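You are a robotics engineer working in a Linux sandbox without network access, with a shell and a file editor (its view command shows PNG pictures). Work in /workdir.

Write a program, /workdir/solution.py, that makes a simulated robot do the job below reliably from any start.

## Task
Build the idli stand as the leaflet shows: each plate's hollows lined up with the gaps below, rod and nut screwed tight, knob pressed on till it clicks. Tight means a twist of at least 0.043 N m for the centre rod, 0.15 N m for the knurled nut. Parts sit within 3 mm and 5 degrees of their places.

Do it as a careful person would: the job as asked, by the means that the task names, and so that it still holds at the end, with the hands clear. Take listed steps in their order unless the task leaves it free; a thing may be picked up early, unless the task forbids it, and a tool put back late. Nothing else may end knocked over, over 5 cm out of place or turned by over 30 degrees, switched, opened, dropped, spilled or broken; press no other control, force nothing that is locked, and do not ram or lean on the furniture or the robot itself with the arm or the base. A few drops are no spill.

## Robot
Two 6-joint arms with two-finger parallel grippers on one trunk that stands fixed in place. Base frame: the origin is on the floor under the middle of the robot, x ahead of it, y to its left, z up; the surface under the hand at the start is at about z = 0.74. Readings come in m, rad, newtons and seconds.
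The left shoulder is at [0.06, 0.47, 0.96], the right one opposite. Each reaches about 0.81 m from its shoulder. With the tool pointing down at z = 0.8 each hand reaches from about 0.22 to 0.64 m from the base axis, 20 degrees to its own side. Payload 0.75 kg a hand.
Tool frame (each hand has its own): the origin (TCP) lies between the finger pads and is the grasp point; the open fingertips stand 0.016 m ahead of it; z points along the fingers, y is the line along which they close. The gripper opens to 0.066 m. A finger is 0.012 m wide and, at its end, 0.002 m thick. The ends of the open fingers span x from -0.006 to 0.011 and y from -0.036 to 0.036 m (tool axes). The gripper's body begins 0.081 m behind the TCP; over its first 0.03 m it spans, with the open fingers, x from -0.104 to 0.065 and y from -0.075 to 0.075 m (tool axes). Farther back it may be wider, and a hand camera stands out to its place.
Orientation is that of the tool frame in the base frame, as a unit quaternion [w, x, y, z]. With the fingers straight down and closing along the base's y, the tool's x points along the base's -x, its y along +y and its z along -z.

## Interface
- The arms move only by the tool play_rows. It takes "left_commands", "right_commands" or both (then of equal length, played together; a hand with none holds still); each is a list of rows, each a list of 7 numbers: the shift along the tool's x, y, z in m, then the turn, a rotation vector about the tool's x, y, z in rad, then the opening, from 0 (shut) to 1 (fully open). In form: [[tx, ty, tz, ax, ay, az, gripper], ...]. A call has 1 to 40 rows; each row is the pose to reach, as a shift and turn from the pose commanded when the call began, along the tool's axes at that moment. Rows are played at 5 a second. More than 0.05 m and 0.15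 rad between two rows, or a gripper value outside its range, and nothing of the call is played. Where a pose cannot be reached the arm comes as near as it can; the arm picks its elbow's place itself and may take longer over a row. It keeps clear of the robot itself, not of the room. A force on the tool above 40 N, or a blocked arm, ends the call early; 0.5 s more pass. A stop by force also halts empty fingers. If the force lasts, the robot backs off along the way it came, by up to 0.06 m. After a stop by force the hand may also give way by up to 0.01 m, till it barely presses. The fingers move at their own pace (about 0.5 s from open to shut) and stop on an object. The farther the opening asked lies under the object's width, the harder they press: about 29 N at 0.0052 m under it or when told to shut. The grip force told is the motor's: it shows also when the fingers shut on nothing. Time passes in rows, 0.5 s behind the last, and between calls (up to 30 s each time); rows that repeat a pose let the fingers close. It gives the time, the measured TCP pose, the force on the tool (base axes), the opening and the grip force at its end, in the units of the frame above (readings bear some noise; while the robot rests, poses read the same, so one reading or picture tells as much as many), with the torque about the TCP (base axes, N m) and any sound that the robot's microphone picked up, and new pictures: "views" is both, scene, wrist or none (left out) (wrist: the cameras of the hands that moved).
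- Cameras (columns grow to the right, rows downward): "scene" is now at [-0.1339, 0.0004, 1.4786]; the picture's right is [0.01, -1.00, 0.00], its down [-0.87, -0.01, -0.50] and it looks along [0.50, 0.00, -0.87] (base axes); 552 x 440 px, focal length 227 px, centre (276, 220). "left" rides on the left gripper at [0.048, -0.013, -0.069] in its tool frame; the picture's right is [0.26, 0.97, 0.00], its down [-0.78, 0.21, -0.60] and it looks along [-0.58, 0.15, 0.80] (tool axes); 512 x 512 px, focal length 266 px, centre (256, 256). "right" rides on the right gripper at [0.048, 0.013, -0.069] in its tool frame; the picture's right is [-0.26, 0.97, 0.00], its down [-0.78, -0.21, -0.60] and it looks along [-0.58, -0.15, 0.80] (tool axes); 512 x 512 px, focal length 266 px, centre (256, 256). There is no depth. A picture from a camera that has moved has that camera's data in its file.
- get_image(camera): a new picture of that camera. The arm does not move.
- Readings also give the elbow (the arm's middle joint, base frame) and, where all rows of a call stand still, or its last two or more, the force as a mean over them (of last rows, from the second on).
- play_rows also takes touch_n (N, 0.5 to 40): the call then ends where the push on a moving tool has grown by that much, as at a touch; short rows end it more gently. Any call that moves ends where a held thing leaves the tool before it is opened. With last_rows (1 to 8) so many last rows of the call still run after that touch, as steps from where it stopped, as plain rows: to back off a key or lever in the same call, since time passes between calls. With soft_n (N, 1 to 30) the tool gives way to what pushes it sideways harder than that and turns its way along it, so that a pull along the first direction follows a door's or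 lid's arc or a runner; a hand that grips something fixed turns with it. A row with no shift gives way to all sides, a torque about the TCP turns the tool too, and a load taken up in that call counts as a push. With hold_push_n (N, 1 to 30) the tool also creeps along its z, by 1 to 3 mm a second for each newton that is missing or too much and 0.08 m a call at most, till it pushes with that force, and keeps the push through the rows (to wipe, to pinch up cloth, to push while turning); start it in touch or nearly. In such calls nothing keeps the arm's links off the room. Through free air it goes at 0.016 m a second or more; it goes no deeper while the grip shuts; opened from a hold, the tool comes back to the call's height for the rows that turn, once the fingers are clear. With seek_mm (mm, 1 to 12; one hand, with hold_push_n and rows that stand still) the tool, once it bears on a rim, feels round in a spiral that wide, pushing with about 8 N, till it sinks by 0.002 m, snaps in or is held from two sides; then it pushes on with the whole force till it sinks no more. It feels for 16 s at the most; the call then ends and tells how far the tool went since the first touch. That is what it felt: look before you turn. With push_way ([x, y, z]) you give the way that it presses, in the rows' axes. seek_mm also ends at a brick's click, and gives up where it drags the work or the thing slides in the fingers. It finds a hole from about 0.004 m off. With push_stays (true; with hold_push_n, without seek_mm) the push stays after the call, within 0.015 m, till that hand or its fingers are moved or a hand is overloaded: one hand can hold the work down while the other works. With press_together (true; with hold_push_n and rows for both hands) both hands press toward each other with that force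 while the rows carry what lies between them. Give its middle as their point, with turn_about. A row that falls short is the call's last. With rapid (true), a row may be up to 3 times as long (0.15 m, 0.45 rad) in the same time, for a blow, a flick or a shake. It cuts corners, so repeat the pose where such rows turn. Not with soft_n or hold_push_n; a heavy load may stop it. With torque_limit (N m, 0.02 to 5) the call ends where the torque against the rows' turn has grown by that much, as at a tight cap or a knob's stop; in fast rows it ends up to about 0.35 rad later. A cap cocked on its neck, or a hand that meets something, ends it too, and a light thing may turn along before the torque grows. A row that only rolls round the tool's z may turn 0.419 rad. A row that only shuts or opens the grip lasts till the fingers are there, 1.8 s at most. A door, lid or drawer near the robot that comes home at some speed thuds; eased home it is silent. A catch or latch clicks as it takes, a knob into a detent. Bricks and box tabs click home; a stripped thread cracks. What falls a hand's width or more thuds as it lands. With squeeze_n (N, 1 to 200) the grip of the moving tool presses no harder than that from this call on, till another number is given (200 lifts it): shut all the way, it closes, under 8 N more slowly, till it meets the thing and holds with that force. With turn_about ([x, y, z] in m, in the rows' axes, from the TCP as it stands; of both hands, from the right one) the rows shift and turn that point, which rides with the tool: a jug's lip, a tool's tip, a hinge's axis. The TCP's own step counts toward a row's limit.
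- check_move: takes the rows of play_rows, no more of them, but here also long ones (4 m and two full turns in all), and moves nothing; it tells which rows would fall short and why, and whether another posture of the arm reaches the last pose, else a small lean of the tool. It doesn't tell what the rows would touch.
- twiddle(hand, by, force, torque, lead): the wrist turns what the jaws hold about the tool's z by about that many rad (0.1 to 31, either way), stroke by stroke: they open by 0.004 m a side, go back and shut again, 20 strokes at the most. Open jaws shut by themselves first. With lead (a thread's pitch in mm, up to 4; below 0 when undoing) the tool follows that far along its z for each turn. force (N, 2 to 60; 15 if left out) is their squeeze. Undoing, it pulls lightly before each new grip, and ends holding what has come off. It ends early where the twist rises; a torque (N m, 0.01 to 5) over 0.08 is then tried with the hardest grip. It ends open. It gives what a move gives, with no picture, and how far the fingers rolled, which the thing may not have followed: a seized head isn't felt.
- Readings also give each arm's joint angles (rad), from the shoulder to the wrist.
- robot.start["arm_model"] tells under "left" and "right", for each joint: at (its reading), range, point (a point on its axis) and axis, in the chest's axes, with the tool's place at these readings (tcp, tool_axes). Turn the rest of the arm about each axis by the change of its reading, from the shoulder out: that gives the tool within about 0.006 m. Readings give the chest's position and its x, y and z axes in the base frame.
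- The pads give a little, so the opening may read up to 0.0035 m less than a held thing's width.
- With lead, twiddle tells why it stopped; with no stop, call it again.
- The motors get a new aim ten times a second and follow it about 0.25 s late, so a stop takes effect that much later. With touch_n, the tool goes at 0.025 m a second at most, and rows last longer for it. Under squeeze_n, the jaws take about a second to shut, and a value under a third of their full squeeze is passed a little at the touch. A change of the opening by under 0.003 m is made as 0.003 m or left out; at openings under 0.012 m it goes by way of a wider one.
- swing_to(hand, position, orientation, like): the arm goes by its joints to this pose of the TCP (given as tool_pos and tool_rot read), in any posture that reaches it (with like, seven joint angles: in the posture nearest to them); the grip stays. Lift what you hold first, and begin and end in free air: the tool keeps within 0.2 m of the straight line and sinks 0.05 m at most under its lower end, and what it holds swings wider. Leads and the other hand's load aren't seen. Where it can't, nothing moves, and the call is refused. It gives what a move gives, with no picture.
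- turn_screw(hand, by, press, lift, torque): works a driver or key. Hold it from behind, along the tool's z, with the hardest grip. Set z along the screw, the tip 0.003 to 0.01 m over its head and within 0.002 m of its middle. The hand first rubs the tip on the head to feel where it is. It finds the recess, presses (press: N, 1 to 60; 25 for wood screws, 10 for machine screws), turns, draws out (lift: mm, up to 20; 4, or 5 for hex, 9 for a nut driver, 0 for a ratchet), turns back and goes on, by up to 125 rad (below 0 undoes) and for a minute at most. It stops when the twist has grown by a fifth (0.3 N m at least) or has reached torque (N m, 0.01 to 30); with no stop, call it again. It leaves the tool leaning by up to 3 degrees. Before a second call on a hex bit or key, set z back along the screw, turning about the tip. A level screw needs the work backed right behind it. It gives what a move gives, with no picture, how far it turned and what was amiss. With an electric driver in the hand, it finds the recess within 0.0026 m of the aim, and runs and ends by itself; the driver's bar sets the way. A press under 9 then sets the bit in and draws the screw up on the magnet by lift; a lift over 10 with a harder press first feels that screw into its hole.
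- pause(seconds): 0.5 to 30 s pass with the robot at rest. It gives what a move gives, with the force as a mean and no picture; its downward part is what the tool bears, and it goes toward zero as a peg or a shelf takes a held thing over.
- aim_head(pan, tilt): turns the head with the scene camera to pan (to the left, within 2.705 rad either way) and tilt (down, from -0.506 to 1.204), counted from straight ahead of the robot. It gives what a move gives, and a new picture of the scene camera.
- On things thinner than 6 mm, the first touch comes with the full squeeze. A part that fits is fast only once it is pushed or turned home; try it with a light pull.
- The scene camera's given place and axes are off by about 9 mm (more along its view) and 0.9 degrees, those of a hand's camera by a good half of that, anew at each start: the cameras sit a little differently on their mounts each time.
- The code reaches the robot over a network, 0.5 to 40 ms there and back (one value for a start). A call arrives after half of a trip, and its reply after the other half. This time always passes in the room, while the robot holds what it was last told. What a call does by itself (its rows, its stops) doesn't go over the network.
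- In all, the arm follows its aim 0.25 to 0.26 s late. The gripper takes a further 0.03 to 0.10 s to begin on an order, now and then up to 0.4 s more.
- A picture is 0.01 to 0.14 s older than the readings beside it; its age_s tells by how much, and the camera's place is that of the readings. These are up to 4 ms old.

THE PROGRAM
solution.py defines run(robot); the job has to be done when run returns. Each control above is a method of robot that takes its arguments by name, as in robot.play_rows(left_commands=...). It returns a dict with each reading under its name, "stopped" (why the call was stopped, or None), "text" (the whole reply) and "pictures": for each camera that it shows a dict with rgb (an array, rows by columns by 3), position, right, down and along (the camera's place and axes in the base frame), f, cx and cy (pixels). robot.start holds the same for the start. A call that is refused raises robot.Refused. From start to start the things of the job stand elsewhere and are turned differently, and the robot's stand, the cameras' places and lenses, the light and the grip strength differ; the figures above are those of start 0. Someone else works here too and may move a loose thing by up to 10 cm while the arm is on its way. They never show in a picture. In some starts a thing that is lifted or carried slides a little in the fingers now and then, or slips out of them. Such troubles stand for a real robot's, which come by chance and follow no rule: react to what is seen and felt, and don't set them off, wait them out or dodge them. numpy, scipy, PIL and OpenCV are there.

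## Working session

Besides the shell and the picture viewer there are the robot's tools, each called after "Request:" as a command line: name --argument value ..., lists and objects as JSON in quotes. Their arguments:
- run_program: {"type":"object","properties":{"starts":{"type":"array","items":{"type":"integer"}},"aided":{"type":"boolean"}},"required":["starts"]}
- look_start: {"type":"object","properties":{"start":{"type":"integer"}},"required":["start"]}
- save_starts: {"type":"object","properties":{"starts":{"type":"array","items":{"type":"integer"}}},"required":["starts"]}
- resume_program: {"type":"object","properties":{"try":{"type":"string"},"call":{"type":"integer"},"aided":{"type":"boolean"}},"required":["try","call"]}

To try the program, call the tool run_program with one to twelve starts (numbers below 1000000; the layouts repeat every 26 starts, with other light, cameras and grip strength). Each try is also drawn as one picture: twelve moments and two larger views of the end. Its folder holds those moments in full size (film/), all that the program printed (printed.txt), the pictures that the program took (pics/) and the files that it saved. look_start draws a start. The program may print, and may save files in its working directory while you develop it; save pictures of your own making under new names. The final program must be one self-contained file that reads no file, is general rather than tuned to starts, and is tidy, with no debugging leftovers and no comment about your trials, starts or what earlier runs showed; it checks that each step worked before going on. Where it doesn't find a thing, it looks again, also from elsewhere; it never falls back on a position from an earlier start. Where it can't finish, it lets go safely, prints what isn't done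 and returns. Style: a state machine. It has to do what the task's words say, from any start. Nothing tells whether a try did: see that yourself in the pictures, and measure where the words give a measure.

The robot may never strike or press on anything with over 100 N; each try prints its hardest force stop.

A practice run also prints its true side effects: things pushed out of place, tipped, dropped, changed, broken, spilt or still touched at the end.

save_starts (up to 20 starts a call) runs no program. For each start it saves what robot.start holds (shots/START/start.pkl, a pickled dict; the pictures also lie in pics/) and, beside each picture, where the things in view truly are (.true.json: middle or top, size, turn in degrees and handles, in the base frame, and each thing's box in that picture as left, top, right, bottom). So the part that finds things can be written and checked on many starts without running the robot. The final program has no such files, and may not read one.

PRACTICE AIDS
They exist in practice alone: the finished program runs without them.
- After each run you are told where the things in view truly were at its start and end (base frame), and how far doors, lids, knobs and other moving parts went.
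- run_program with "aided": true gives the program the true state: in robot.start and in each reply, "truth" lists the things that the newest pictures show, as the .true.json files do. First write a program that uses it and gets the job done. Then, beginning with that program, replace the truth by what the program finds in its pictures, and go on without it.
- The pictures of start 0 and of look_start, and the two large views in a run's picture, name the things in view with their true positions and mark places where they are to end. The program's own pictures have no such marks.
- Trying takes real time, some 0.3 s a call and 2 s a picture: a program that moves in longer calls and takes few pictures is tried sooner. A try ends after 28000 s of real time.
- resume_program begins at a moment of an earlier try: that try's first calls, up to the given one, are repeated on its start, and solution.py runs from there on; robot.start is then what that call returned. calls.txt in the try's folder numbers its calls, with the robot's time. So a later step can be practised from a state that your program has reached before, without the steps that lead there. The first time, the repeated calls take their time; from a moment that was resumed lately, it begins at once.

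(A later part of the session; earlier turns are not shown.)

View /workdir/runs/045_start1/film.png

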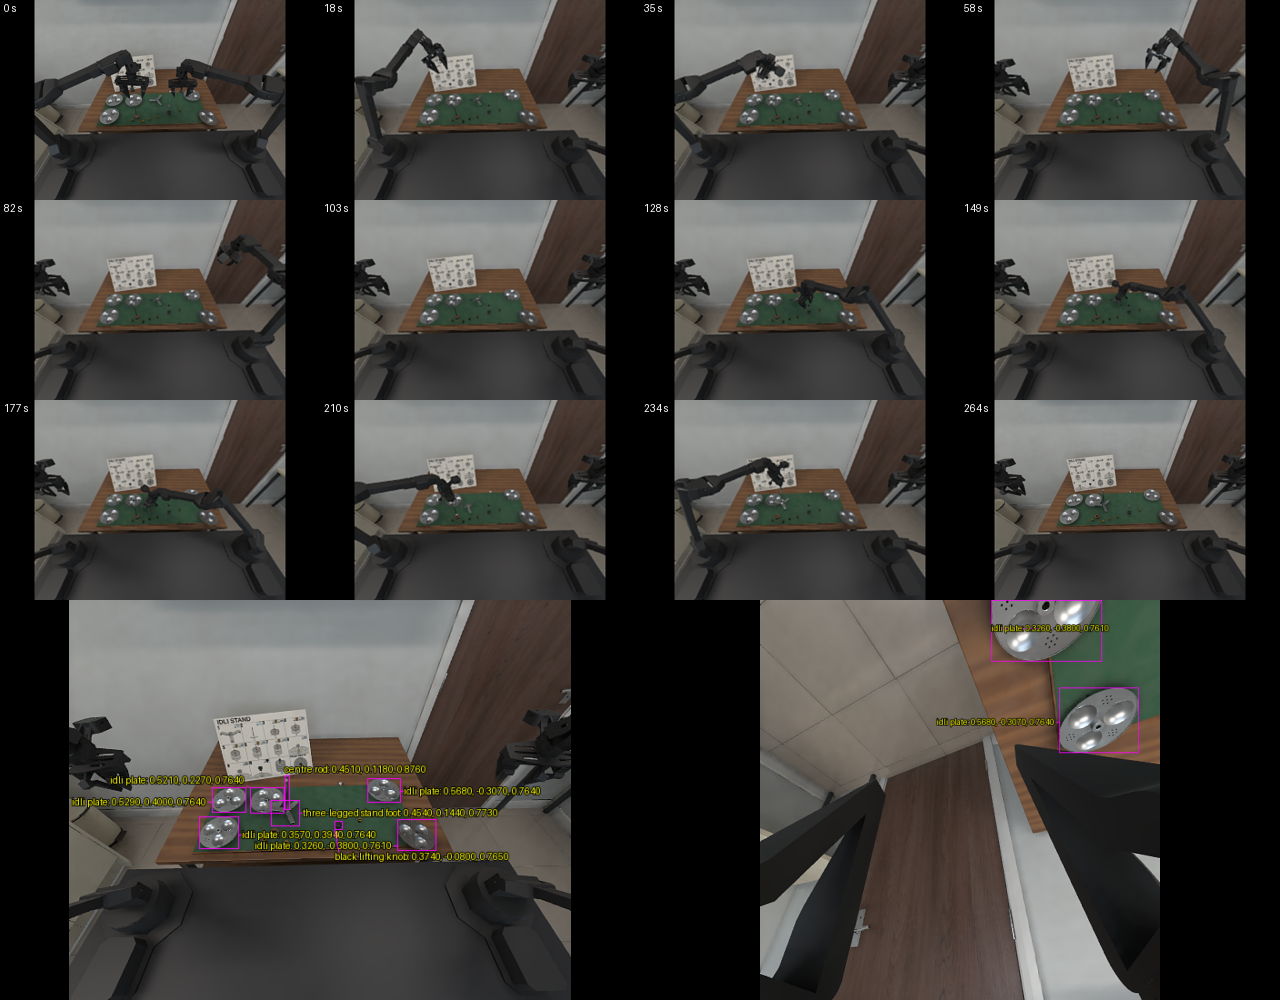

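```bash
cd /workdir && cat lg.sh lv.py && cat src/37_fit.py
```

```text
#!/bin/bash
# lg.sh RUN FROMCALL TOCALL : log between two calls
awk -v a=$2 -v b=$3 '/^[0-9]+s call/{c=$3} c>=a&&c<=b' /workdir/runs/$1*/log.txt | sed 's/  */ /g; s/\[ /[/g' | cut -c1-${4:-150}
exec(open('/workdir/dv.py').read())
import io,base64
_s=open('/workdir/exp/log.py').read(); G=globals()
exec(_s[_s.index('def thaw'):_s.index('def after')])
class Run:
    def __init__(s,run):
        s.R=glob.glob('/workdir/runs/'+run+'*/log.pkl')[0][:-7]; s.D=pickle.load(open(s.R+'log.pkl','rb')); s.E=s.D['views']
        F=[f for f in sorted(glob.glob(s.R+'pics/*.png'),key=lambda f:int(f.split('/')[-1].split('_')[0])) if 'scene' not in f and '/000_' not in f]
        s.F=F[len(F)-len(s.E):]
    def job(s,call): return thaw(s.D['ckpt'][call][1],None)
    def __getitem__(s,n):
        e=s.E[n]; j=thaw(e['job'],None); a=j.arms[SIDES.index(e['side'])]; assert e['side'] in s.F[n]
        v=View(dict(rgb=cv2.imread(s.F[n])[...,::-1].copy(),f=e['f'],cx=256,cy=256),*a.camera_at(e['q']))
        v.arm,v.q,v.job,v.e,v.gap,v.tag=a,e['q'],j,e,e['gap'],str(n); v.hidden=finger_mask(v,e['gap']); v.tool=a.pose_at(v.q); return v
    def tour(s,first=0):
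        j=thaw(s.E[first+16]['job'],None); V=[s[n] for n in range(first,first+16)]
        for v in V: v.arm=j.arms[SIDES.index(v.arm.side)]; v.pos,v.axes=v.arm.camera_at(v.q); v.hidden=finger_mask(v)
        return V
def circ(p,r,z,n=24): return p.pos+(ring(n)*r*MM+UP*z*MM)@p.rot.T
# ---------------------------------------------------- fitting parts to views

RANDOM = np.random.default_rng(0)
LEAST_MATCH = 0.1                            # a part that matches less is not there


def ramp(value, zero, one):
    return np.clip((value - zero) / (one - zero), 0, 1)


def layers(view, finish):
    """Three maps of a picture: how much it looks like this finish, its brightness, and where it is unhidden."""
    if finish not in view.maps:
        colours = cv2.GaussianBlur(view.colours(), (0, 0), 0.7) / FELT_COLOUR[1]
        red, green, blue = np.moveaxis(colours, 2, 0)
        most = colours.max(2)
        grey = ramp((most - colours.min(2)) / (most + 0.1), 0.27, 0.12)
        likeness = {"steel": lambda: np.maximum(grey * ramp(most, 0.55, 1.0), view.rgb.min(2) > 240),
                    "black": lambda: np.maximum(grey * ramp(most, 2.0, 1.4), ramp(most, 0.55, 0.35)),
                    "brass": lambda: ramp((blue + 0.05) / (green + 0.05), 0.66, 0.52),
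                    "wood": lambda: ramp((red - green) / (red + green + 0.1), -0.08, 0.08)
                    * ramp((blue + 0.05) / (green + 0.05), 0.5, 0.62) * (1 - grey)}[finish]()
        clear = np.zeros(most.shape)
        clear[2:-2, 2:-2] = ~view.hidden[2:-2, 2:-2]
        view.maps[finish] = np.dstack([likeness, colours.mean(2), clear]).astype(np.float32)
    return view.maps[finish]


def outline(kind, view, positions, rots):
    """A part's edges in a picture, for many poses: pixels, normals, visible lengths and steps in likeness.

    Bare steel shows its own colour only where it mirrors what is above it.
    """
    edges = kind.edges
    points, first, second = edges[:, :3], edges[:, 3:6], edges[:, 6:9]
    crease, hole = edges[:, 10] > 0, edges[:, 11] > 0
    eye = np.einsum("pji,pj->pi", rots, view.pos - positions)
    sight = unit(eye[:, None] - points)
    facing = [(sight * normal).sum(2) for normal in (first, second)]
    seen = [facing[0] > 0.03, (facing[1] > 0.03) & ~hole]
    shows = np.where(crease, seen[0] | seen[1], seen[0] ^ seen[1])
    if kind in (NUT, KNOB):
        reach = -points[:, 2] / np.where(np.abs(sight[..., 2]) > 1e-6, sight[..., 2], 1e-6)
        shows &= (reach < 0) | (flat(points + sight * reach[..., None]) > kind.radius - 0.5 * MM)
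    if kind.finish == "steel":
        up = view.up @ rots
        rise = np.einsum("pni,pi->pn", sight, up)
        seen = [s * ramp(2 * f * (up @ n.T) - rise, -0.1, 0.2) for s, f, n in zip(seen, facing, (first, second))]
    across = np.cross(unit(np.cross(first, second)), sight)
    to_camera = view.axes @ rots
    local = (points - eye[:, None]) @ to_camera.transpose(0, 2, 1)
    level = local[..., :2] / np.maximum(local[..., 2:], 1e-3)
    turned = across @ to_camera.transpose(0, 2, 1)
    normals = unit(turned[..., :2] - level * turned[..., 2:])
    lengths = shows * edges[:, 9] * np.linalg.norm(across, axis=2)
    return view.centre + view.f * level, normals, lengths, seen[0] * 1.0 - seen[1]


def scores(kind, views, positions, rots, reach):
    """For many poses, the length of edge that the pictures bear out, and the most that they could."""
    gained, possible = np.zeros(len(positions)), np.zeros(len(positions))
    for view, first in itertools.product(views, range(0, len(positions), 150)):
        batch = slice(first, first + 150)
        pixels, normals, lengths, steps = outline(kind, view, positions[batch], rots[batch])
        gap = normals * max(1.2, reach * view.f / np.linalg.norm(positions[0] - view.pos))
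        inner, outer = (sample(layers(view, kind.finish), pixels + sign * gap) for sign in (-1, 1))
        lengths = lengths * inner[..., 2] * outer[..., 2]
        contrast = np.abs(inner[..., 1] - outer[..., 1]) / (inner[..., 1] + outer[..., 1] + 0.2)
        worth = steps * (inner[..., 0] - outer[..., 0]) - 0.25 * np.abs(steps) + 0.6 * contrast / (contrast + 0.1) - 0.2
        gained[batch] += (lengths * worth).sum(1)
        possible[batch] += (lengths * (0.75 * np.abs(steps) + 0.3)).sum(1)
    return gained, possible


def moved(positions, rots, changes):
    """Poses after shifts, tips about the base's x and y, and turns about their own axes."""
    tips, turns = (Rotation.from_rotvec(changes[:, 3:] * which).as_matrix() for which in ([1, 1, 0], [0, 0, 1]))
    return positions + changes[:, :3], tips @ rots @ turns


def search(guesses, views, spread, count=400):
    """The best pose within about this spread of one of the guesses."""
    kind, spread = guesses[0].kind, np.asarray(spread, float)
    positions, rots = np.array([g.pos for g in guesses]), np.array([g.rot for g in guesses])
    picks = np.arange(count) % len(guesses)
    changes = RANDOM.uniform(-1, 1, (count, 6)) * spread * (np.arange(count) >= len(guesses))[:, None]
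    step = np.minimum(spread / 2, [2.5 * MM] * 3 + [0.2, 0.2, 0.06])
    for reach, keep in zip(np.array([2.2, 1.8, 1.5, 1.2, 1.0, 0.8, 0.6, 0.5]) * MM, (24, 16, 12, 10, 8, 6, 4, 1)):
        positions, rots = moved(positions[picks], rots[picks], changes)
        best = np.argsort(-scores(kind, views, positions, rots, reach)[0])[:keep]
        picks = np.tile(best, 120 // keep)
        changes = RANDOM.normal(size=(len(picks), 6)) * step * (reach / (2.2 * MM)) ** 1.3
        changes[:keep] = 0
    return rated(Part(kind, positions[best[0]], rots[best[0]]), views)


def rated(part, views):
    gained, possible = scores(part.kind, views, part.pos[None], part.rot[None], 0.6 * MM)
    part.score, part.match = gained[0], gained[0] / max(possible[0], 40.0)
    return part


def polish(part, views, doubt, prior=None):
    """Fit the part's edges to a fraction of a pixel; doubt says how far it may leave the prior pose."""
    kind, prior, doubt = part.kind, prior or part, np.maximum(doubt, 1e-6)
    tip = np.cross(prior.axis, part.axis)
    change = np.r_[part.pos - prior.pos, tip[:2], vector_of((rot_of(tip) @ prior.rot).T @ part.rot)[2]]
    change = change * (doubt > 1e-6)
    nudges = np.vstack([np.zeros(6), np.eye(6) * 1e-5])
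    for reach in (2.0, 1.5, 1.0):
        rows, misses, weights = [], [], []
        for view in views:
            pixels, normals, lengths, steps = outline(kind, view, *moved(prior.pos, prior.rot, change + nudges))
            image = layers(view, kind.finish)
            inner, outer = (sample(image, pixels[0] + sign * 2 * normals[0]) for sign in (-1, 1))
            way = normals[0] * np.where(outer[:, 1] > inner[:, 1], 1, -1)[:, None]
            offsets, slopes = rising_edges(image[..., 1].copy(), pixels[0], way, reach)
            strength = np.clip(slopes / (inner[:, 1] + outer[:, 1] + 0.2) / 0.05, 0, 1)
            rows.append(((pixels[1:] - pixels[0]) * way).sum(2).T / 1e-5)
            misses.append(offsets)
            weights.append(np.minimum(lengths[0], 1) * inner[:, 2] * outer[:, 2] * strength ** 2
                           * (0.3 + 0.7 * np.abs(steps[0])))
        rows, misses, weights, step = np.vstack(rows), np.concatenate(misses), np.concatenate(weights), np.zeros(6)
        for _ in range(4):
            weighted = rows.T * weights / (1 + ((misses - rows @ step) / (0.4 * reach)) ** 2)
            step = np.linalg.solve(weighted @ rows + np.diag(doubt ** -2), weighted @ misses - change / doubt ** 2)
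        change = change + step
    positions, rots = moved(prior.pos, prior.rot, change[None])
    return rated(Part(kind, positions[0], rots[0]), views)
```

```bash
cd /workdir && cat src/35_parts.py src/38_find.py
```

```text
# ------------------------------------------------------------------- parts

def ring(count):
    """Level unit vectors, evenly spread."""
    angles = (np.arange(count) + 0.5) * 2 * np.pi / count
    return np.c_[np.cos(angles), np.sin(angles), np.zeros(count)]


def edge_rows(points, first, second, length, crease=True, hole=False):
    """Edge points, each with the normals of the two faces that meet there and the length it stands for."""
    rows = np.zeros((len(points), 12))
    rows[:, :3], rows[:, 3:6], rows[:, 6:9], rows[:, 9:] = points * MM, first, second, (length, crease, hole)
    return rows


def turned_edges(profile, sides=True):
    """The edges of a turned part; its profile (radius, z in mm) runs from the hole's top round to its bottom."""
    profile = np.array(profile, float)
    normals = unit(np.diff(profile, axis=0)[:, ::-1] * [-1, 1])
    normals = np.vstack([[-1, 0], normals, [-1, 0]])
    rows = []
    for k, (r, z) in enumerate(profile):
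        face, other = (normals[k], normals[k + 1]) if k else (normals[1], normals[0])
        last = k == len(profile) - 1
        if r > 0 and (k == 0 or last or face[0] * other[1] - face[1] * other[0] < 0):
            out = ring(int(8 * np.sqrt(r)))
            rows.append(edge_rows(out * r + UP * z, out * face[0] + UP * face[1], out * other[0] + UP * other[1],
                                  2 * np.pi * r / len(out), hole=k == 0 or last))
        if sides and not last and other[0] > 0.9 and k:
            out, half = ring(20), rot_z(np.pi / 20)
            for t in (0.2, 0.5, 0.8):
                r1, z1 = profile[k] + t * (profile[k + 1] - profile[k])
                rows.append(edge_rows(out * r1 * 1.005 + UP * z1, out @ half, out @ half.T,
                                      (z - profile[k + 1, 1]) / 3, crease=False))
    return np.vstack(rows)


def thrice(rows):
    """The same edges at every third of a turn."""
    return np.vstack([np.c_[(rows[:, :9].reshape(-1, 3) @ rot_z(a).T).reshape(-1, 9), rows[:, 9:]]
                      for a in np.arange(3) * 120 * DEG])


def rim_edges(radius, z, count, hole=False, length=None):
    """The rim of a face that looks up."""
    out = ring(count)
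    return edge_rows(out * radius + UP * z, UP, -out if hole else out, length or 2 * np.pi * radius / count, hole=hole)


def plate_edges():
    """The rim, the hub, the hollows and the steam holes between them."""
    holes = np.vstack([[0, 0, 0], ring(6) * 8]) + [-52, 0, -4.7]
    dots = [edge_rows(centre + ring(4) * 1.4, UP, -ring(4), 2.5, hole=True) for centre in holes]
    hollow = edge_rows(ring(26) * 26.5 + [40.5, 0, -4.5], UP, unit(UP - 0.02 * ring(26)), 6.4)
    return np.vstack([rim_edges(4.2, 5.6, 12, hole=True), rim_edges(11, 5.6, 20),
                      rim_edges(74, -3.4, 54, length=3.5), thrice(np.vstack(dots + [hollow]))])


def foot_edges():
    """The top edges of the hub and the legs."""
    leg = [edge_rows(np.array([[x, side * 10, -7.3] for x in range(20, 67, 5)]), UP, [0, side, 0], 5.0) for side in (-1, 1)]
    leg.append(edge_rows(np.array([[68, y, -7.3] for y in (-7.5, -2.5, 2.5, 7.5)]), UP, [1, 0, 0], 5.0))
    return np.vstack([rim_edges(3.9, 6, 12, hole=True), rim_edges(12.2, 6, 24), thrice(np.vstack(leg))])


def rod_edges():
    """The shaft and the collar."""
    shaft = [turned_edges([(0, z), (4, z), (4, z - 38), (0, z - 38)]) for z in (22, -16, -54, -92)]
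    return np.vstack([rows[rows[:, 10] == 0] for rows in shaft] + [turned_edges([(0, -130), (9.5, -130), (9.5, -142), (0, -142)])])


@dataclass(frozen=True, eq=False)
class Kind:
    """A sort of part. Its origin is the middle of the cylinder that the fingers hold."""
    name: str
    finish: str              # steel, brass, black or wood
    edges: np.ndarray
    radius: float            # of that cylinder
    below: float             # from the origin down to the face that seats on the stand
    above: float             # from the origin up to the top
    rest: float              # height of the origin over what the part stands on
    extent: float            # radius of the whole part
    period: float = 0.0      # turn after which it looks the same; 0 if round
    two_ways: bool = False   # fits either way up


FOOT = Kind("foot", "steel", foot_edges(), 12 * MM, 22 * MM, 6 * MM, 22 * MM, 70 * MM, 120 * DEG)
PLATE = Kind("plate", "steel", plate_edges(), 11 * MM, 7 * MM, 6 * MM, 18 * MM, 73 * MM, 120 * DEG)
ROD = Kind("rod", "steel", rod_edges(), 4 * MM, 150 * MM, 35 * MM, 150 * MM, 10 * MM)
COLLAR = Kind("collar", "steel", ROD.edges, 9.5 * MM, 6 * MM, 6 * MM, 6 * MM, 10 * MM)
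SOCKET = Kind("socket", "wood", turned_edges([(9.7, 9), (18.1, 9), (18.1, -9), (0, -9)]),
              18 * MM, 9 * MM, 9 * MM, 9 * MM, 18 * MM)
SLEEVE = Kind("sleeve", "brass", turned_edges([(4.2, 7.4), (7.9, 7.4), (7.9, -7.4), (4.2, -7.4)]),
              8 * MM, 7.5 * MM, 7.5 * MM, 7.5 * MM, 8 * MM, two_ways=True)
WASHER = Kind("washer", "steel", turned_edges([(4.5, 1), (11, 1), (11, -1), (4.5, -1)], False),
              11 * MM, 1 * MM, 1 * MM, 1 * MM, 11 * MM, two_ways=True)
NUT = Kind("nut", "steel", turned_edges([(4, 4.7), (14, 4.7), (14, -4), (8, -4), (8, -7.5), (4, -7.5)], False),
           14 * MM, 7.5 * MM, 4.5 * MM, 7.5 * MM, 14 * MM)
KNOB = Kind("knob", "black", turned_edges([(0, 7), (12, 7), (15, 4), (15, -4.5), (8.6, -6.5), (8.6, -20.5), (3, -20.5)]),
            15 * MM, 20.5 * MM, 6.5 * MM, 20.5 * MM, 15 * MM)


class Part:
    """One thing and its pose; the frame's z is its axis, its x points to a leg or a hollow."""

    def __init__(self, kind, pos, rot=None):
        self.kind, self.pos, self.rot = kind, np.array(pos, float), np.eye(3) if rot is None else rot
        self.score = self.match = 0.0        # how well it showed when last seen: in mm of edge, and out of 1

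    @property
    def axis(self):
        return self.rot[:, 2]

    @property
    def yaw(self):
        return bearing(self.rot[:, 0])

    def spheres(self):
        """Spheres (x, y, z, radius) that fill the part, in its own frame."""
        if self.kind is PLATE:
            sheet = np.vstack([ring(24) * 0.063, ring(14) * 0.044, ring(8) * 0.024]) - 0.008 * UP
            return np.vstack([np.c_[sheet, [0.012] * 46], [0, 0, -0.004, 0.012]])
        if self.kind is FOOT:
            legs = [[*(r * heading(a)[:2]), -0.015, 0.012] for r in (0.022, 0.035, 0.048, 0.06) for a in np.arange(3) * 120 * DEG]
            return np.array(legs + [[0, 0, -0.005, 0.013]])
        if self.kind is ROD:
            return np.array([[0, 0, z, 0.007] for z in np.linspace(-0.143, 0.03, 13)])
        return np.array([[0, 0, 0, self.kind.radius + 2 * MM]])

    def columns(self):
        """Upright cylinders (x, y, radius, top) that cover the part."""
        if self.kind is ROD and self.axis[2] > 0.9:
            return np.array([[*self.pos[:2], 0.006, self.pos[2] + ROD.above]])
        spheres = self.spheres()
        centres = self.pos + spheres[:, :3] @ self.rot.T
        rise = 0.3 if self.kind in (PLATE, FOOT) else 1.0
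        tops = centres[:, 2] + spheres[:, 3] * np.r_[[rise] * (len(spheres) - 1), 0.9]
        return np.c_[centres[:, :2], spheres[:, 3], tops]


LEAFLET_TOP, PEG_TOP = 1.03, 0.764


class World:
    """The board and what lies about on it."""

    def __init__(self, board):
        self.board = board
        self.loose = []                      # parts that lie about
        self.built = []                      # parts of the stand, from the foot up
        self.posts = np.zeros((0, 4))        # the leaflet, the pegs and the rod's socket, as columns
        self.front = 0.0                     # x of the table's front edge

    def inside(self, points):
        """How far these points lie within the board's edge."""
        local = (points[..., :2] - self.board[:2]) @ rot_z(self.board[2])[:2, :2]
        return (FELT_HALF + 4 * MM - np.abs(local)).min(-1)

    def floor(self, points):
        return np.where(self.inside(points) > 0, BOARD_Z, TABLE_Z)

    def resting(self, kind, place, rot):
        """Such a part at this place, let down till it touches the board or the table."""
        if kind.period:
            return Part(kind, at_height(place, self.floor(place) + kind.rest), rot)
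        points = kind.edges[:, :3] @ rot.T + at_height(place, 0)
        return Part(kind, at_height(place, (self.floor(points) - points[:, 2]).max()), rot)

    def columns(self, ignore=()):
        return np.vstack([self.posts] + [p.columns() for p in self.loose + self.built if p not in ignore])

    def room(self, spheres, columns):
        """The least distance of these spheres from the table and the columns."""
        centres, radii = spheres[:, :3], spheres[:, 3]
        board = np.hypot(np.minimum(self.inside(centres), 0), np.maximum(centres[:, 2] - BOARD_Z, 0))
        floor = np.minimum(board, centres[:, 2] - TABLE_Z)
        aside = np.maximum(flat(centres[:, None, :2] - columns[:, :2]) - columns[:, 2], 0)
        things = np.hypot(aside, np.maximum(centres[:, 2:] - columns[:, 3], 0)).min(1, initial=1.0)
        return float((np.minimum(floor, things) - radii).min())


# ------------------------------------------------------------ finding parts

CELL = 2 * MM
LYING = [rot_z(a) @ rot_y(tilt) for tilt in np.arange(30, 151, 30) * DEG for a in np.arange(12) * 30 * DEG]
UPSIDE_DOWN = rot_y(np.pi)
TURNS = [rot_z(a) for a in np.arange(0, 120, 5) * DEG]
GREY = (WASHER, NUT, KNOB)                   # these take a close look to tell apart


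class Map:
    """The table from above, put together from pictures."""
    CORNER = np.array([-0.23, -0.54])

    def __init__(self, world, views):
        self.world, self.layers, self.axes = world, {}, rot_z(world.board[2])[:2, :2]
        level = (np.moveaxis(np.mgrid[:280, :540], 0, 2) * CELL + self.CORNER) @ self.axes.T + world.board[:2]
        self.points = np.dstack([level, world.floor(level) + 12 * MM]).astype(np.float32)
        self.sources = [(view, view.project(self.points).astype(np.float32),
                         np.float32((view.pos[2] - BOARD_Z) / ((view.pos - self.points) ** 2).sum(2))) for view in views]

    def likeness(self, finish):
        if finish not in self.layers:
            total, weights = 0.0, 1e-3
            for view, pixels, weight in self.sources:
                seen = sample(layers(view, finish), pixels)
                view.maps.clear()
                total, weights = total + weight * seen[..., 2] * seen[..., 0], weights + weight * seen[..., 2]
            self.layers[finish] = (total / weights).astype(np.float32)
        return self.layers[finish]

    def uncovered(self, columns, margin=3 * MM):
        free = np.ones(self.points.shape[:2], np.uint8)
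        cells = ((columns[:, :2] - self.world.board[:2]) @ self.axes - self.CORNER) / CELL
        for (row, column), radius in zip(cells, (columns[:, 2] + margin) / CELL):
            cv2.circle(free, (round(column), round(row)), round(radius), 0, -1)
        return free > 0

    def spots(self, likeness, within, circles, count, least, turns=(0.0,)):
        """Up to count places, each with a turn, where this footprint of circles stands out."""
        grid = np.moveaxis(np.mgrid[-42:43, -42:43], 0, 2) * CELL
        ratings = []
        for turn in turns:
            centres = circles[:, :2] @ rot_z(turn - self.world.board[2])[:2, :2].T
            distance = (flat(grid[:, :, None] - centres) - circles[:, 2]).min(2)
            inside, around = distance < -2 * MM, np.abs(distance - 5 * MM) < 2.5 * MM
            ratings.append(cv2.filter2D(likeness.astype(np.float32), -1, inside / inside.sum() - around / around.sum()))
        rating, found = np.max(ratings, axis=0) * within, []
        while len(found) < count and rating.max() > least:
            cell = np.unravel_index(rating.argmax(), rating.shape)
            found.append((self.points[cell].astype(float), turns[np.argmax([r[cell] for r in ratings])]))
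            rating[flat(self.points - self.points[cell]) < 1.3 * (flat(circles) + circles[:, 2]).max() + 3 * MM] = 0
        return found

    def sightings(self, kind, count):
        """What looks like a part of this kind and is not a known thing."""
        world, ahead = self.world, self.points[..., 0]
        likeness = np.maximum(self.likeness("steel"), self.likeness("black")) if kind in GREY else self.likeness(kind.finish)
        likeness = likeness * self.uncovered(world.columns(), 4 * MM) * (ahead > world.front - 0.02 * (kind is SLEEVE))
        within = world.inside(self.points) > 0.02 if kind is SOCKET else ahead < world.board[0] + 0.24
        circles = np.array([[0, 0, kind.extent + 2 * MM]]) if kind is not FOOT else Part(kind, UP).columns()
        turns = np.arange(0, 120, 8) * DEG if kind is FOOT else (0.0,)
        found = self.spots(likeness, within, circles, count, 0.3 if kind.period else 0.15, turns)
        return [world.resting(kind, place, rot_z(turn)) for place, turn in found]

    def table_front(self):
        """The x at which the wood begins."""
        wooden = np.median(self.likeness("wood"), axis=1) > 0.5
        return self.points[wooden.argmax(), :, 0].mean() + 2 * MM

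    def leaflet(self):
        """Columns along the front of the tall, pale thing behind the board."""
        pale = (self.likeness("steel") > 0.5) & self.uncovered(self.world.columns(), 8 * MM)
        pale = ndimage.binary_opening(pale & (self.points[..., 0] > self.world.board[0] + FELT_HALF[0]), np.ones((12, 20)))
        fronts = [self.points[strip.argmax(), 8 * k] for k, strip in enumerate(pale.T[::8]) if strip.any()]
        return np.array([[x + 0.02, y, 0.02, LEAFLET_TOP] for x, y, _ in fronts]).reshape(-1, 4)

    def pegs(self):
        """Columns for the small wooden pegs on the felt."""
        free = (self.world.inside(self.points) > 15 * MM) & self.uncovered(self.world.columns(), 7 * MM)
        found = self.spots(self.likeness("wood"), free, np.array([[0, 0, 5 * MM]]), 12, 0.13)
        return np.array([[x, y, 4 * MM, PEG_TOP] for (x, y, _), _ in found]).reshape(-1, 4)


def hide(view, parts, margin=7 * MM):
    """Mark the pixels that these parts cover as hidden."""
    mask = view.hidden.astype(np.uint8)
    for part in parts:
        spheres = part.spheres()
        centres = part.pos + spheres[:, :3] @ part.rot.T
        depths = (centres - view.pos) @ view.axes[2]
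        for pixel, depth, radius in zip(view.project(centres), depths, spheres[:, 3] + margin):
            if depth > 0.03:
                cv2.circle(mask, pixel.round().astype(int).tolist(), int(1.3 * view.f * radius / depth) + 2, 1, -1)
    view.hidden, view.maps = mask > 0, {}


def locate(world, kind, place, views, within=6 * MM):
    """The pose, among all that such a part can lie in about this place, that best explains the views."""
    upright = world.resting(kind, place, np.eye(3))
    if kind.period:
        level = search([Part(kind, upright.pos, rot) for rot in TURNS], views, [within, within, 0, 0, 0, 0.05], 1500)
        tipped = search([level], views, [0.004, 0.004, 0.008, 0.22, 0.22, 0.2], 1500)
    else:
        guesses = [upright] + [Part(kind, at_height(place, PEG_TOP - 1 * MM))] * (kind is WASHER)
        level = search(guesses, views, [within, within, 0, 0, 0, 0], 300)
        guesses = guesses if kind in (WASHER, SOCKET) else [world.resting(kind, place, rot) for rot in LYING + [UPSIDE_DOWN] * 4]
        tipped = search(guesses, views, [within, within, 0.003, 0.25, 0.25, 0], 4000)
    turn = 0.1 * (kind.period > 0)
    level = polish(level, views, [0.003, 0.003, 0.4 * MM, 0, 0, turn])
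    tipped = polish(tipped, views, [0.003, 0.003, 0.002, 0.1, 0.1, turn])
    return tipped if tipped.score > 1.1 * level.score + 3 else level
```

```bash
cd /workdir && sed -i 's#runs/\$1\*/log.txt#runs/$1/log.txt#' lg.sh && sed -i "s#glob.glob('/workdir/runs/'+run+'\*/log.pkl')\[0\]\[:-7\]#'/workdir/runs/'+run+'/'#" lv.py && cat dv.py | head -60; cat src/45_plan.py
```

```text
exec(open('/workdir/lib.py').read())
import pickle,glob,sys,time
np.set_printoptions(precision=2,suppress=True,linewidth=170)
KN={'foot':FOOT,'rod':ROD,'plate':PLATE,'sleeve':SLEEVE,'washer':WASHER,'nut':NUT,'knob':KNOB}
import os
def fakearm(side,c):
    a=Arm.__new__(Arm); a.side=side; a.base_error=np.zeros(6); a.note=lambda r:None; a.reply=None; a.opening=a.gap=.066; a.body=np.vstack([[.051,.013*(1 if side=="right" else -1),-.082,.02],HAND_BODY])
    if isinstance(c,dict): a.__dict__.update(c)
    else: a.offsets,a.mount_error,a.mount=c[:3]
    return a
def calof(a): return {k:getattr(a,k) for k in ('offsets','base_error','mount_error','mount','gains')}
def loadv(run,recal=False):
    R=glob.glob('/workdir/runs/'+run+'*/log.pkl')[0][:-7]
    D=pickle.load(open(R+'log.pkl','rb')); out=[]; D['s']=int(R.split('start')[-1][:-1]); D['R']=R
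    if os.path.exists(R+'recal.pkl') and not recal: D['cal'],D['board']=pickle.load(open(R+'recal.pkl','rb'))
    D['A']={h:fakearm(h,c) for h,c in D['cal'].items()}
    F=[f for f in sorted(glob.glob(R+'pics/*.png'),key=lambda f:int(f.split('/')[-1].split('_')[0])) if 'scene' not in f and '/000_' not in f]
    for e in D['views']:
        if e['rgb'] is None: e['rgb']=cv2.imread(F[e['n']])[...,::-1].copy(); assert e['side'] in F[e['n']]
        v=View(dict(rgb=e['rgb'],f=e['f'],cx=256,cy=256),e['pos'],e['axes']); v.tag=e['tag']; v.side=e['side']; v.q=e['q']; v.gap=e['gap']; v.e=e; v.arm=D['A'][v.side]; out.append(v)
    if recal:
        for a in D['A'].values(): a.offsets,a.base_error,a.mount_error=np.zeros((3,6))
        for v in out: v.pos,v.axes=v.arm.camera_at(v.q)
        D['board'],res=calibrate(out[:16],D['board']*[1,1,0]+[.02,-.02,0]); print(run,'miss',round(res,3),D['board']*1e3,*[a.base_error[:5]*1e3 for a in D['A'].values()])
        pickle.dump(({h:calof(a) for h,a in D['A'].items()},D['board']),open(R+'recal.pkl','wb'))
    for v in out:
        if not hasattr(v.arm,'fingers'): v.arm.fingers=finger_mask(v)
        v.pos,v.axes=v.arm.camera_at(v.q); v.hidden=v.arm.fingers; v.tool=v.arm.pose_at(v.q)
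    return out,D
def show(v,p,half=None,size=250,label='',**kw):
    px,n,L,st=outline(p.kind,v,p.pos[None],p.rot[None]); px,L,st=px[0],L[0],st[0]
    return crop(v,p.pos,half or p.kind.extent*1.25+.008,size,label or f'{v.tag} {p.match:.2f}',[px[(L>0)&(abs(st)>.5)],px[(L>0)&(abs(st)<=.5)]],**kw)
def rect(v,c,ex,ey,hw,hh,px,grid=5,label=''):
    a=np.arange(-hw,hw,1/px)+.5/px; b=np.arange(-hh,hh,1/px)+.5/px
    X=np.array(c)+(a[None,:,None]*ex-b[:,None,None]*ey)*1e-3
    im=sample(v.rgb,v.project(X)); im=(255*(im/255.)**.7).astype(np.uint8)[...,::-1].copy()
    for i in range(-(hw//grid)*grid,hw,grid):
        for j in range(-(hh//grid)*grid,hh,grid):
            cv2.circle(im,(int((i+hw)*px),int((j+hh)*px)),1 if (i or j) else 2,(0,0,255) if (i and j) else (0,255,255),-1)
    cv2.putText(im,label,(3,12),0,.45,(0,255,255),1)
    return im
def top(v,c,hw,px,grid=5,label=''): return rect(v,c,np.array([0,-1.,0]),np.array([1.,0,0]),hw,hw,px,grid,label)
def side(v,c,hw,hh,px,grid=5,label=''):
    d=unit(at_height(np.array(c)-v.pos,0)); return rect(v,c,np.cross(d,UP),UP,hw,hh,px,grid,label)
def crop(v,c,half,size=250,label='',pts=(),img=None,gamma=.7):
    u=v.project(np.array(c,float)); h=half*v.f/((np.array(c)-v.pos)@v.axes[2]); k=size/2/h
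    src=(255*np.clip(v.colours()/230.,0,1)**gamma) if img is None else img
    M=np.array([[k,0,size/2-k*(u[0]-.5)-.5],[0,k,size/2-k*(u[1]-.5)-.5]])
    im=np.clip(cv2.warpAffine(src.astype(np.float32),M,(size,size),flags=cv2.INTER_CUBIC),0,255).astype(np.uint8)
    im=(np.dstack([im]*3) if im.ndim==2 else im[...,::-1]).copy()
    for P,col in zip(pts,[(0,0,255),(0,255,255),(255,0,0),(255,0,255)]):
        P=np.asarray(P)
        if not len(P): continue
        for p in ((v.project(P) if P.shape[-1]==3 else P)-u)*k+size/2: cv2.circle(im,(int(p[0]*4-2),int(p[1]*4-2)),3,col,-1,cv2.LINE_AA,2)
    cv2.putText(im,label,(3,12),0,.42,(0,255,255),1); return im
def mont(ims,cols,name='a'):
    H=max(i.shape[0] for i in ims);W=max(i.shape[1] for i in ims); M=np.zeros(((len(ims)+cols-1)//cols*H,min(cols,len(ims))*W,3),np.uint8)
    for k,i in enumerate(ims): M[k//cols*H:k//cols*H+i.shape[0],k%cols*W:k%cols*W+i.shape[1]]=i
    cv2.imwrite('/workdir/view/'+name+'.png',M)
def plot(series,W=380,H=300,label='',lim=None):
# ----------------------------------------------------------------- grasping

ORDER = [FOOT, ROD] + [PLATE, SLEEVE] * 5 + [WASHER, NUT, KNOB]
ROD_TOP = 0.205                              # over the board, with the rod screwed home
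COLLAR_TOP = 0.038
TIP_LENGTH = 12 * MM                         # of the rod's plain tip, above its thread
THREAD_RUN = 7.5 * MM                        # from where a thread catches till it is home
KNOB_DEPTH = 9 * MM                          # how far the knob slips over the tip before it has to be pressed
PITCHES = np.arange(-24, 25) * 0.13          # of the tool against a part's axis
AZIMUTHS = np.arange(36) * 10 * DEG
HOVER = 45 * MM
COLLAR_TURN = 0.9                            # the most that the rod is turned in one grasp of its collar


def carried(hold, pos, rot):
    """Where a part that is held like this lies at this pose of the tool."""
    return Part(hold.kind, pos + rot @ hold.pos, rot @ hold.rot)


def hold_of(part, pos, rot):
    """The part in the frame of a tool that closes on it: centred, and square to the pads."""
    place, axes = rot.T @ (part.pos - pos), rot.T @ part.rot
    if part.kind.two_ways and axes[2, 2] > 0:
        axes = axes @ UPSIDE_DOWN
    square = rot_y(np.arctan2(axes[0, 2], axes[2, 2]))
    if part.kind.period:
        square = turn_onto(axes[:, 2], square[:, 2]) @ axes
    return Part(part.kind, place * [1, 0, 1], square)


def tool_for(hold, goal):
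    """The pose of the tool that brings a held part to the goal."""
    rot = goal.rot @ hold.rot.T
    return goal.pos - rot @ hold.pos, rot


def opening_for(kind):
    return 2 * kind.radius + 15 * MM


def effort(arm, world, columns, pos, rot, rises, opening):
    """What it costs to work at this pose and to rise from it; infinite where the arm can't or would touch."""
    postures = []
    for rise in rises:
        q = arm.joints_for(pos + rise * UP, rot)
        if q is None or (postures and np.abs(q - postures[-1]).max() > 1.0):
            return np.inf
        postures.append(q)
    spheres = arm_spheres(arm, postures[0], opening)
    tips = world.room(spheres[:4], columns)
    body = min(world.room(spheres[4:], columns), arm.platform_room(postures[0], pos) - 4 * MM)
    if tips < 0 or body < 4 * MM:
        return np.inf
    _, _, elbow, twist, bend, roll = np.abs(postures).T
    strain = (3 * np.maximum(0.8 - elbow, 0) + 4 * np.maximum(0.7 - bend, 0) + 0.3 * twist
              + 0.1 * roll + 2 * np.maximum(roll - 2.4, 0))
    return strain.max() + 0.5 * ramp(tips, 4 * MM, 0) + ramp(body, 15 * MM, 4 * MM) + 0.5 * (rot[2, 0] > 0.1)


@dataclass
class Plan:
    """How an arm takes a part, and the pose that it is to bring it to."""
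    arm: Arm
    part: Part
    pos: np.ndarray
    rot: np.ndarray
    cost: float
    goal: Part = None
    goals: list = None                       # all the poses that would do
    rise: float = HOVER                      # the height that the part comes down from
    final: bool = True

    @property
    def hold(self):
        return hold_of(self.part, self.pos, self.rot)


def grasps(arm, world, part):
    """The clear ways for this arm to take the part, the easiest first."""
    kind, columns, found = part.kind, world.columns(ignore=[part]), []
    spot = part.pos + UP * (3.5 * MM if kind.period else 1.5 * MM)
    lean = part.rot.T @ UP
    rises = (0, HOVER + 15 * MM * (kind is ROD))
    for azimuth in AZIMUTHS + bearing(lean):
        if abs(heading(azimuth + np.pi / 2) @ lean) > 0.15:
            continue
        for pitch in PITCHES[(PITCHES > -0.1) & (PITCHES < 1)] if kind.period else PITCHES:
            rot = part.rot @ tool_rot(azimuth, pitch)
            if rot[2, 2] < -0.45:
                pos = spot - rot @ GRIP
                cost = effort(arm, world, columns, pos, rot, rises, opening_for(kind))
                cost += 4 * max(abs(pitch - 0.1) - 0.2, 0) * (kind is ROD)    # to keep its collar in sight
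                if cost < np.inf:
                    found.append(Plan(arm, part, pos, rot, cost))
    return sorted(found, key=lambda plan: plan.cost)


def turned(goal):
    """The poses of a part that all fill the same place."""
    turns = np.arange(3) * goal.kind.period if goal.kind.period else AZIMUTHS
    return [Part(goal.kind, goal.pos, rot_z(turn) @ goal.rot) for turn in turns]


def placing(arm, world, hold, goals, rise=HOVER, ignore=()):
    """Among these poses the one that the held part is brought down to most easily, and the cost."""
    columns, best = world.columns(ignore), (np.inf, None)
    for goal in goals:
        pos, rot = tool_for(hold, goal)
        cost = effort(arm, world, columns, pos, rot, np.linspace(0, rise, 2 + int(rise / 0.06)), opening_for(hold.kind))
        if cost < best[0]:
            best = cost, goal
    return best


def cheapest(world, options, goals, rise=HOVER):
    """Among these grasps the one that makes for the easiest move to one of the goals; None if none does."""
    known, best = {}, None
    for plan in sorted(options, key=lambda plan: plan.cost):
        if best is not None and plan.cost > best.cost:
            break
        hold = plan.hold
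        key = plan.arm, tuple(hold.rot.round(2).flat)
        if key not in known:
            known[key] = placing(plan.arm, world, hold, goals, rise, [plan.part])
        cost, goal = known[key]
        if goal is not None and (best is None or plan.cost + cost < best.cost):
            best = Plan(plan.arm, plan.part, plan.pos, plan.rot, plan.cost + cost, goal, goals, rise)
    return best


def collar_grasp(arm, world, collar):
    """The easiest way to take the rod's collar and swing round with it."""
    options = grasps(arm, world, collar)
    for plan in options:
        turned_on = Part(COLLAR, collar.pos, rot_z(-COLLAR_TURN) @ plan.rot @ plan.hold.rot)
        plan.cost += placing(arm, world, plan.hold, [turned_on], 0.0)[0] + 2 * abs(plan.rot[2, 2] + 0.6)
    plan = min(options, key=lambda plan: plan.cost, default=None)
    if plan is None or plan.cost == np.inf:
        raise Trouble("the rod's collar is out of reach")
    return plan


# ----------------------------------------------------------------- planning

def seat(built, kind):
    """The pose in which the next part first rests on the stand, and how far above it the rod ends."""
    foot = built[0]
    if kind is ROD:
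        return Part(kind, at_height(foot.pos, BOARD_Z + FOOT.rest + FOOT.above + ROD.below)), 0.0
    top = BOARD_Z + ROD_TOP
    stack = BOARD_Z + COLLAR_TOP + sum(part.kind.below + part.kind.above for part in built[2:])
    bottom = {NUT: stack + THREAD_RUN, KNOB: top - KNOB_DEPTH}.get(kind, stack)
    plates = sum(part.kind is PLATE for part in built)
    return Part(kind, at_height(foot.pos, bottom + kind.below), rot_z(foot.yaw + (plates + 1) * 60 * DEG)), top - bottom


def board_grid(world, step=0.01):
    grid = np.mgrid[-0.16:0.161:step, -0.42:0.421:step].reshape(2, -1).T
    return at_height(world.board, BOARD_Z) + grid @ rot_z(world.board[2]).T[:2]


def gaps(points, columns):
    """How far each point lies from the nearest of these columns."""
    return (flat(points[:, None, :2] - columns[:, :2]) - columns[:, 2]).min(1, initial=1.0)


def keep_off(kind):
    """How far from the stand's axis a loose part has to lie to be picked up later."""
    return PLATE.extent + kind.extent + (6 if kind.period else 20) * MM


def choose_site(arms, world):
    """Where to build: one arm must work there from straight above, and the other must reach it."""
    points = board_grid(world)
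    reach = np.array([flat(points - SHOULDER[arm.side]) for arm in arms])
    near, far = reach.min(0), reach.max(0)
    cost = (200 * np.maximum(near - 0.535, 0) + 15 * np.maximum(near - 0.5, 0) + 60 * np.maximum(far - 0.72, 0)
            + 10 * np.maximum(far - 0.66, 0) + 0.7 * (reach.argmin(0) > 0))
    for part in world.loose:
        lack = keep_off(part.kind) - flat(points - part.pos)
        if part.kind not in (FOOT, ROD):
            cost += (lack > 0) * {WASHER: 50, PLATE: 8}.get(part.kind, 1) + 0.4 * ramp(lack, -0.04, 0)
    fixed = np.vstack([world.posts] + [part.columns() for part in world.loose if part.kind in (ROD, WASHER)])
    for point in points[np.argsort(cost)[:300]]:
        feet = stances(world, FOOT, point, 0.0)[:12]
        room = [min(world.inside(legs).min() - 4 * MM, gaps(legs, fixed).min() - 8 * MM) - legs[0, 2]
                for legs in (foot.columns() for foot in feet)]
        if max(room) > 0 and gaps(point[None], fixed)[0] > 0.04:
            return feet[np.argmax(room)]
    raise Trouble("there is no room for the stand")


def crowds(part, site):
    """Whether the part lies where the stand is to be."""
    return part.kind not in (FOOT, ROD) and flat(part.pos - site.pos) < keep_off(part.kind) - 3 * MM


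def cramped(arms, world, part, site):
    """Whether the stand, once it is built, will keep the hands from the part."""
    if world.built or part.kind in (FOOT, ROD) or flat(part.pos - site.pos) > 0.25:
        return False
    later = copy.copy(world)
    later.posts = np.vstack([world.posts, [*site.pos[:2], PLATE.extent, BOARD_Z + ROD_TOP - 0.04]])
    later.loose = [other for other in world.loose if other.kind not in (FOOT, ROD)]
    return all(len(grasps(arm, later, part)) < 8 for arm in arms)


def spare_spots(arm, world, part, site):
    """Free places on the board for this part, the handiest for this arm first."""
    points = board_grid(world, 0.02)
    room = np.minimum(gaps(points, world.columns(ignore=[part])) - 10 * MM, world.inside(points) - 10 * MM) - part.kind.extent
    clear = flat(points - site.pos) - keep_off(part.kind) - 0.02
    cost = (np.abs(flat(points - SHOULDER[arm.side]) - 0.46) + 2 * np.maximum(0.05 - room, 0)
            + np.maximum(0.08 - clear, 0) + 0.2 * flat(points - part.pos))
    spots = []
    for k in np.argsort(cost):
        if min(room[k], clear[k]) > 0 and all(flat(points[k] - spot) > 0.05 for spot in spots) and len(spots) < 4:
            spots.append(points[k])
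    return spots


def stances(world, kind, spot, tilt):
    """The poses in which such a part can rest on this spot, tipped over by tilt."""
    stance = world.resting(kind, spot, rot_y(tilt))
    return [Part(kind, stance.pos, rot_z(a) @ stance.rot) for a in AZIMUTHS]


def resting_tilts(kind):
    """How far a part may be tipped over when it is put down, the best first."""
    return np.array([0] if kind.period else [94, -94] if kind is ROD else [0, 90, -90, 180]) * DEG


def put_aside(arms, world, part, site, useful, anyway=True):
    """A plan that sets the part down elsewhere, as upright as it can, and if it can such that it is useful there."""
    options = {arm: grasps(arm, world, part) for arm in arms}
    others = copy.copy(world)
    others.loose = [other for other in world.loose if other is not part]
    fallback = None
    for tilt in resting_tilts(part.kind):
        for arm in sorted(arms, key=lambda arm: flat(part.pos - SHOULDER[arm.side])):
            for spot in spare_spots(arm, world, part, site) if options[arm] else ():
                plan = cheapest(world, options[arm], stances(world, part.kind, spot, tilt))
                if plan is not None:
                    plan.final, fallback = False, fallback or plan
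                    if useful(others, plan.goal):
                        return plan
    return fallback if anyway else None


def clearing_plan(arms, world, site):
    """A plan that moves a part that is in the stand's way; None if there is nothing to be done."""
    def roomy(others, moved):
        return not cramped(arms, others, moved, site)

    for part in world.loose:
        if crowds(part, site) or (part.kind is not PLATE and cramped(arms, world, part, site)):
            plan = put_aside(arms, world, part, site, roomy, anyway=crowds(part, site))
            if plan is not None:
                return plan
    return None


def way_down(world, plan, hold, site):
    """A plan that puts the held part down on a free place, as upright as it can, or else where it came from."""
    arm, part = plan.arm, plan.part
    choices = (stances(world, part.kind, spot, tilt) for tilt in resting_tilts(part.kind)
               for spot in spare_spots(arm, world, part, site))
    goals = next((goals for goals in choices if placing(arm, world, hold, goals)[1]), [part])
    return Plan(arm, part, plan.pos, plan.rot, 0.0, goals[0], goals, final=False)


def fetch_plan(arms, world, parts, goal, rise, site):
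    """How to bring one of these parts to the goal, or first to a better place; None if there is no way."""
    def direct(world, parts):
        options = [plan for part in parts for arm in arms for plan in grasps(arm, world, part)]
        for plan in options:
            plan.cost += 3 * ramp(flat(plan.part.pos - site.pos), 0.15, 0.25)    # the nearest first, while the stand is low
        return cheapest(world, options, turned(goal), rise + HOVER)

    plan = direct(world, parts)
    for part in parts:
        plan = plan or put_aside(arms, world, part, site, lambda others, moved: direct(others, [moved]))
    return plan
```

```bash
cd /workdir && for s in 3 7 8 9 16 19 20; do echo == $s; grep -B7 '!!' runs/045_start$s/log.txt | grep -v 'pic\|^--\|found\|SURVEY\|CHOOSE\|RECOVER' | sed 's/  */ /g; s/\[ /[/g' | cut -c1-260 | head -24; done
```

```text
== 3
 hold [6.8 -0.1 13.2] by [0.1 -0.1 0. ] [-0.1 0.2 -0. ] m0.15 ERR [1.1 -0.3] dy-0 tt1 z[0.967, 0.993]
 settle [-0.2 -0.3 1.6] 0.3deg
 lower z973.5 True [-1.5 -0.4 -2. ] 975:-4/0 971:-4/1
 lower z947.5 True [1.4 1.3 -0.6] 970:0/2 967:3/4 959:1/3 952:0/3 951:4/3 948:3/3 947:3/3
 lower z926.5 False [1.7 2.1 3.7] 932:6/4 931:7/4 930:8/6
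 lower z917.5 False [1.7 2.1 12.7]
 !! c627 b10 THREAD: the plate doesn't sit where it belongs
 lower z925.8 True [-0.6 -0.1 -1.2] 925:-1/1
 lower z916.8 False [0.1 0.6 5.6] 923:-0/4 923:3/5 922:6/6
 grip 37 z922.2 F[-3.9 -9. -0.8] Tz0.18 gap37.1 fg0.1
1224s call 676 INSPECT built 11
 stand plate [436.4 143.3 909.4] y62 m0.30 ERR [1.4 0.3] dy0 tt0 z[0.891, 0.915] mis-0.6
1865s call 945 FINISH built 11
 !! c945 b11 Not done: sleeve not put on, washer not put on, nut not put on, knob not put on
== 7
 hold [7. -0. 12.9] by [0. 0. 0.] [0. 0. 0.] m0.00 ERR [-3. -4.2] dy-0 tt1 z[0.96, 0.985]
 settle [-2.7 -0.1 -3.5] 0.5deg
 lower z973.3 False [1.7 -2.2 10.5] 988:4/-3 984:3/3 984:6/7
 lower z973.3 True [-0.2 -1.3 -1.1] 972:-3/-1
 lower z947.3 True [-0.2 -1.3 -0.2] 972:3/4 966:3/3 961:4/4 954:4/3 952:4/4 948:3/3 947:4/4
 lower z926.3 False [0.2 -2.7 3.5] 932:5/4 930:6/5 930:8/4 930:9/7
 lower z917.3 False [0.2 -2.7 12.5]
 !! c600 b10 THREAD: the plate doesn't sit where it belongs
== 8
 lower z943.3 False [1.6 -0.5 8.9] 952:9/5 952:11/5 952:13/7
 lower z943.3 False [1.8 -1.1 8.6]
 lower z943.3 False [2. -1.3 8.4]
 lower z943.3 False [1.8 -1. 7. ] 950:13/7
 lower z943.3 False [1.7 -0.9 6.2]
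 lower z907.3 False [1.7 -0.9 42.2]
 lower z898.3 False [1.7 -0.9 51.2]
 !! c553 b9 THREAD: the sleeve doesn't sit where it belongs
== 9
 lower z945.6 False [-0.2 -1.9 17.3] 963:12/12
 lower z945.6 False [0. -2.2 17.2]
 lower z945.6 False [0.5 -1. 4.9] 951:5/6 950:7/7
 lower z945.6 False [0.5 -1. 3.5] 949:8/9
 lower z945.6 False [0.8 -1.3 2.2] 948:8/9
 lower z825.6 False [0.8 -1.3 122.2]
 lower z816.6 False [0.8 -1.3 131.2]
 !! c333 b3 THREAD: the sleeve doesn't sit where it belongs
== 16
 settle [0.2 0.6 1.5] 0.2deg
 lower z970.8 False [-1. 0.9 5.6] 980:4/3 977:3/4 976:6/6
 lower z970.8 False [-0.7 1. 5.7] 976:8/5 977:10/6
 lower z970.8 False [-0.3 1.5 5.6] 976:12/7
 lower z970.8 False [0.1 2.1 5.4] 976:13/10
 lower z970.8 False [0.3 1.1 5.5]
 lower z970.8 False [0.6 1.1 5.4]
 !! c565 b9 THREAD: the sleeve doesn't go over the tip
 settle [0.3 0.3 -0.1] 0.2deg
 lower z970.6 False [1.8 0.8 5.2] 978:1/4 976:2/4 976:4/7
 lower z970.6 False [2.1 0.9 4.6] 975:5/9
 lower z970.6 False [2.4 1.3 3.5] 974:6/6 974:8/5 974:10/9
 lower z970.6 False [2.4 1. 3.2] 974:12/6
 lower z970.6 False [2.6 1. 3.3]
 lower z970.6 False [2.5 0.9 3.3]
 !! c786 b13 THREAD: the nut doesn't go over the tip
 grip 44 z774.6 F[8.6 1.6 -3.4] Tz0.07 gap44.4 fg0.0
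 plan right knob [480. -270.4 766.9] y140 t90@140 m0.00 pitch -1.56 cost 4.2 
1677s call 978 PICK built 14
 stand plate [361.8 75.3 909. ] y82 m0.21 ERR [-3.2 0.3] dy-0 tt0 z[0.891, 0.915] mis0.0
 !! c983 b14 PICK: the knob is not where it was
== 19
 plan left sleeve [388.4 30.4 759.4] y0 m0.00 pitch 0.13 cost 0.1 aside sleeve [479.1 246.9 759.4] y-30 m0.00
134s call 52 PICK built 0
 saw sleeve [389.1 29.6 759.5] y0 m0.52 ERR [2.1 0.6] tt0 z[0.752, 0.767]
 !! c58 b0 PICK: the sleeve is not where it was
 lower z946.1 False [1.7 1.3 19.8]
 lower z946.1 False [2.3 2.5 20.1]
 lower z946.1 False [2.1 2.4 19.9]
 lower z946.1 False [1.7 1.4 19.7]
 lower z946.1 False [2.3 2.1 19.7]
 lower z948.1 False [2.3 2.1 17.7]
 lower z939.1 False [2.3 2.1 26.7]
 !! c830 b12 THREAD: the washer is not in the fingers
2118s call 1098 FINISH built 12
 !! c1098 b12 Not done: washer not put on, nut not put on, knob not put on
== 20
 stand plate [425. -147.7 909.3] y62 m0.34 ERR [3. -0.7] dy-0 tt0 z[0.891, 0.915] mis-6.2
 plan left plate [612.9 74.6 769.9] y40 m0.31 pitch 0.91 cost 1.9 
1116s call 638 ALIGN built 11
 settle [1. -1.5 -0.6] 0.4deg
 settle [-0.1 -0.1 0.5] 0.2deg
 >> stopped in row 3 (right hand): the held thing left the tool; the commanded pose is now the measured one
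 !! c645 b11 ALIGN: the right arm was stopped: stopped in row 3 (right hand): the held thing left the tool; the commanded pose is now the measured one
 settle [0. 0.6 -0.9] 0.2deg
 lower z966.2 False [1.7 2.8 0.8] 977:3/0 972:1/3 970:2/3 967:1/6 967:3/7
 lower z966.2 False [1.6 2.7 0.7] 967:5/7
 lower z966.2 False [1.4 2.6 0.6] 967:7/6
 lower z966.2 False [1.7 2.4 0.7] 967:9/9
 lower z966.2 False [1.7 2.3 0.6]
 lower z966.2 False [1.9 2.3 0.6] 967:11/12
 !! c772 b12 THREAD: the washer doesn't go over the tip
2003s call 1040 FINISH built 12
 !! c1040 b12 Not done: washer not put on, nut not put on, knob not put on
```

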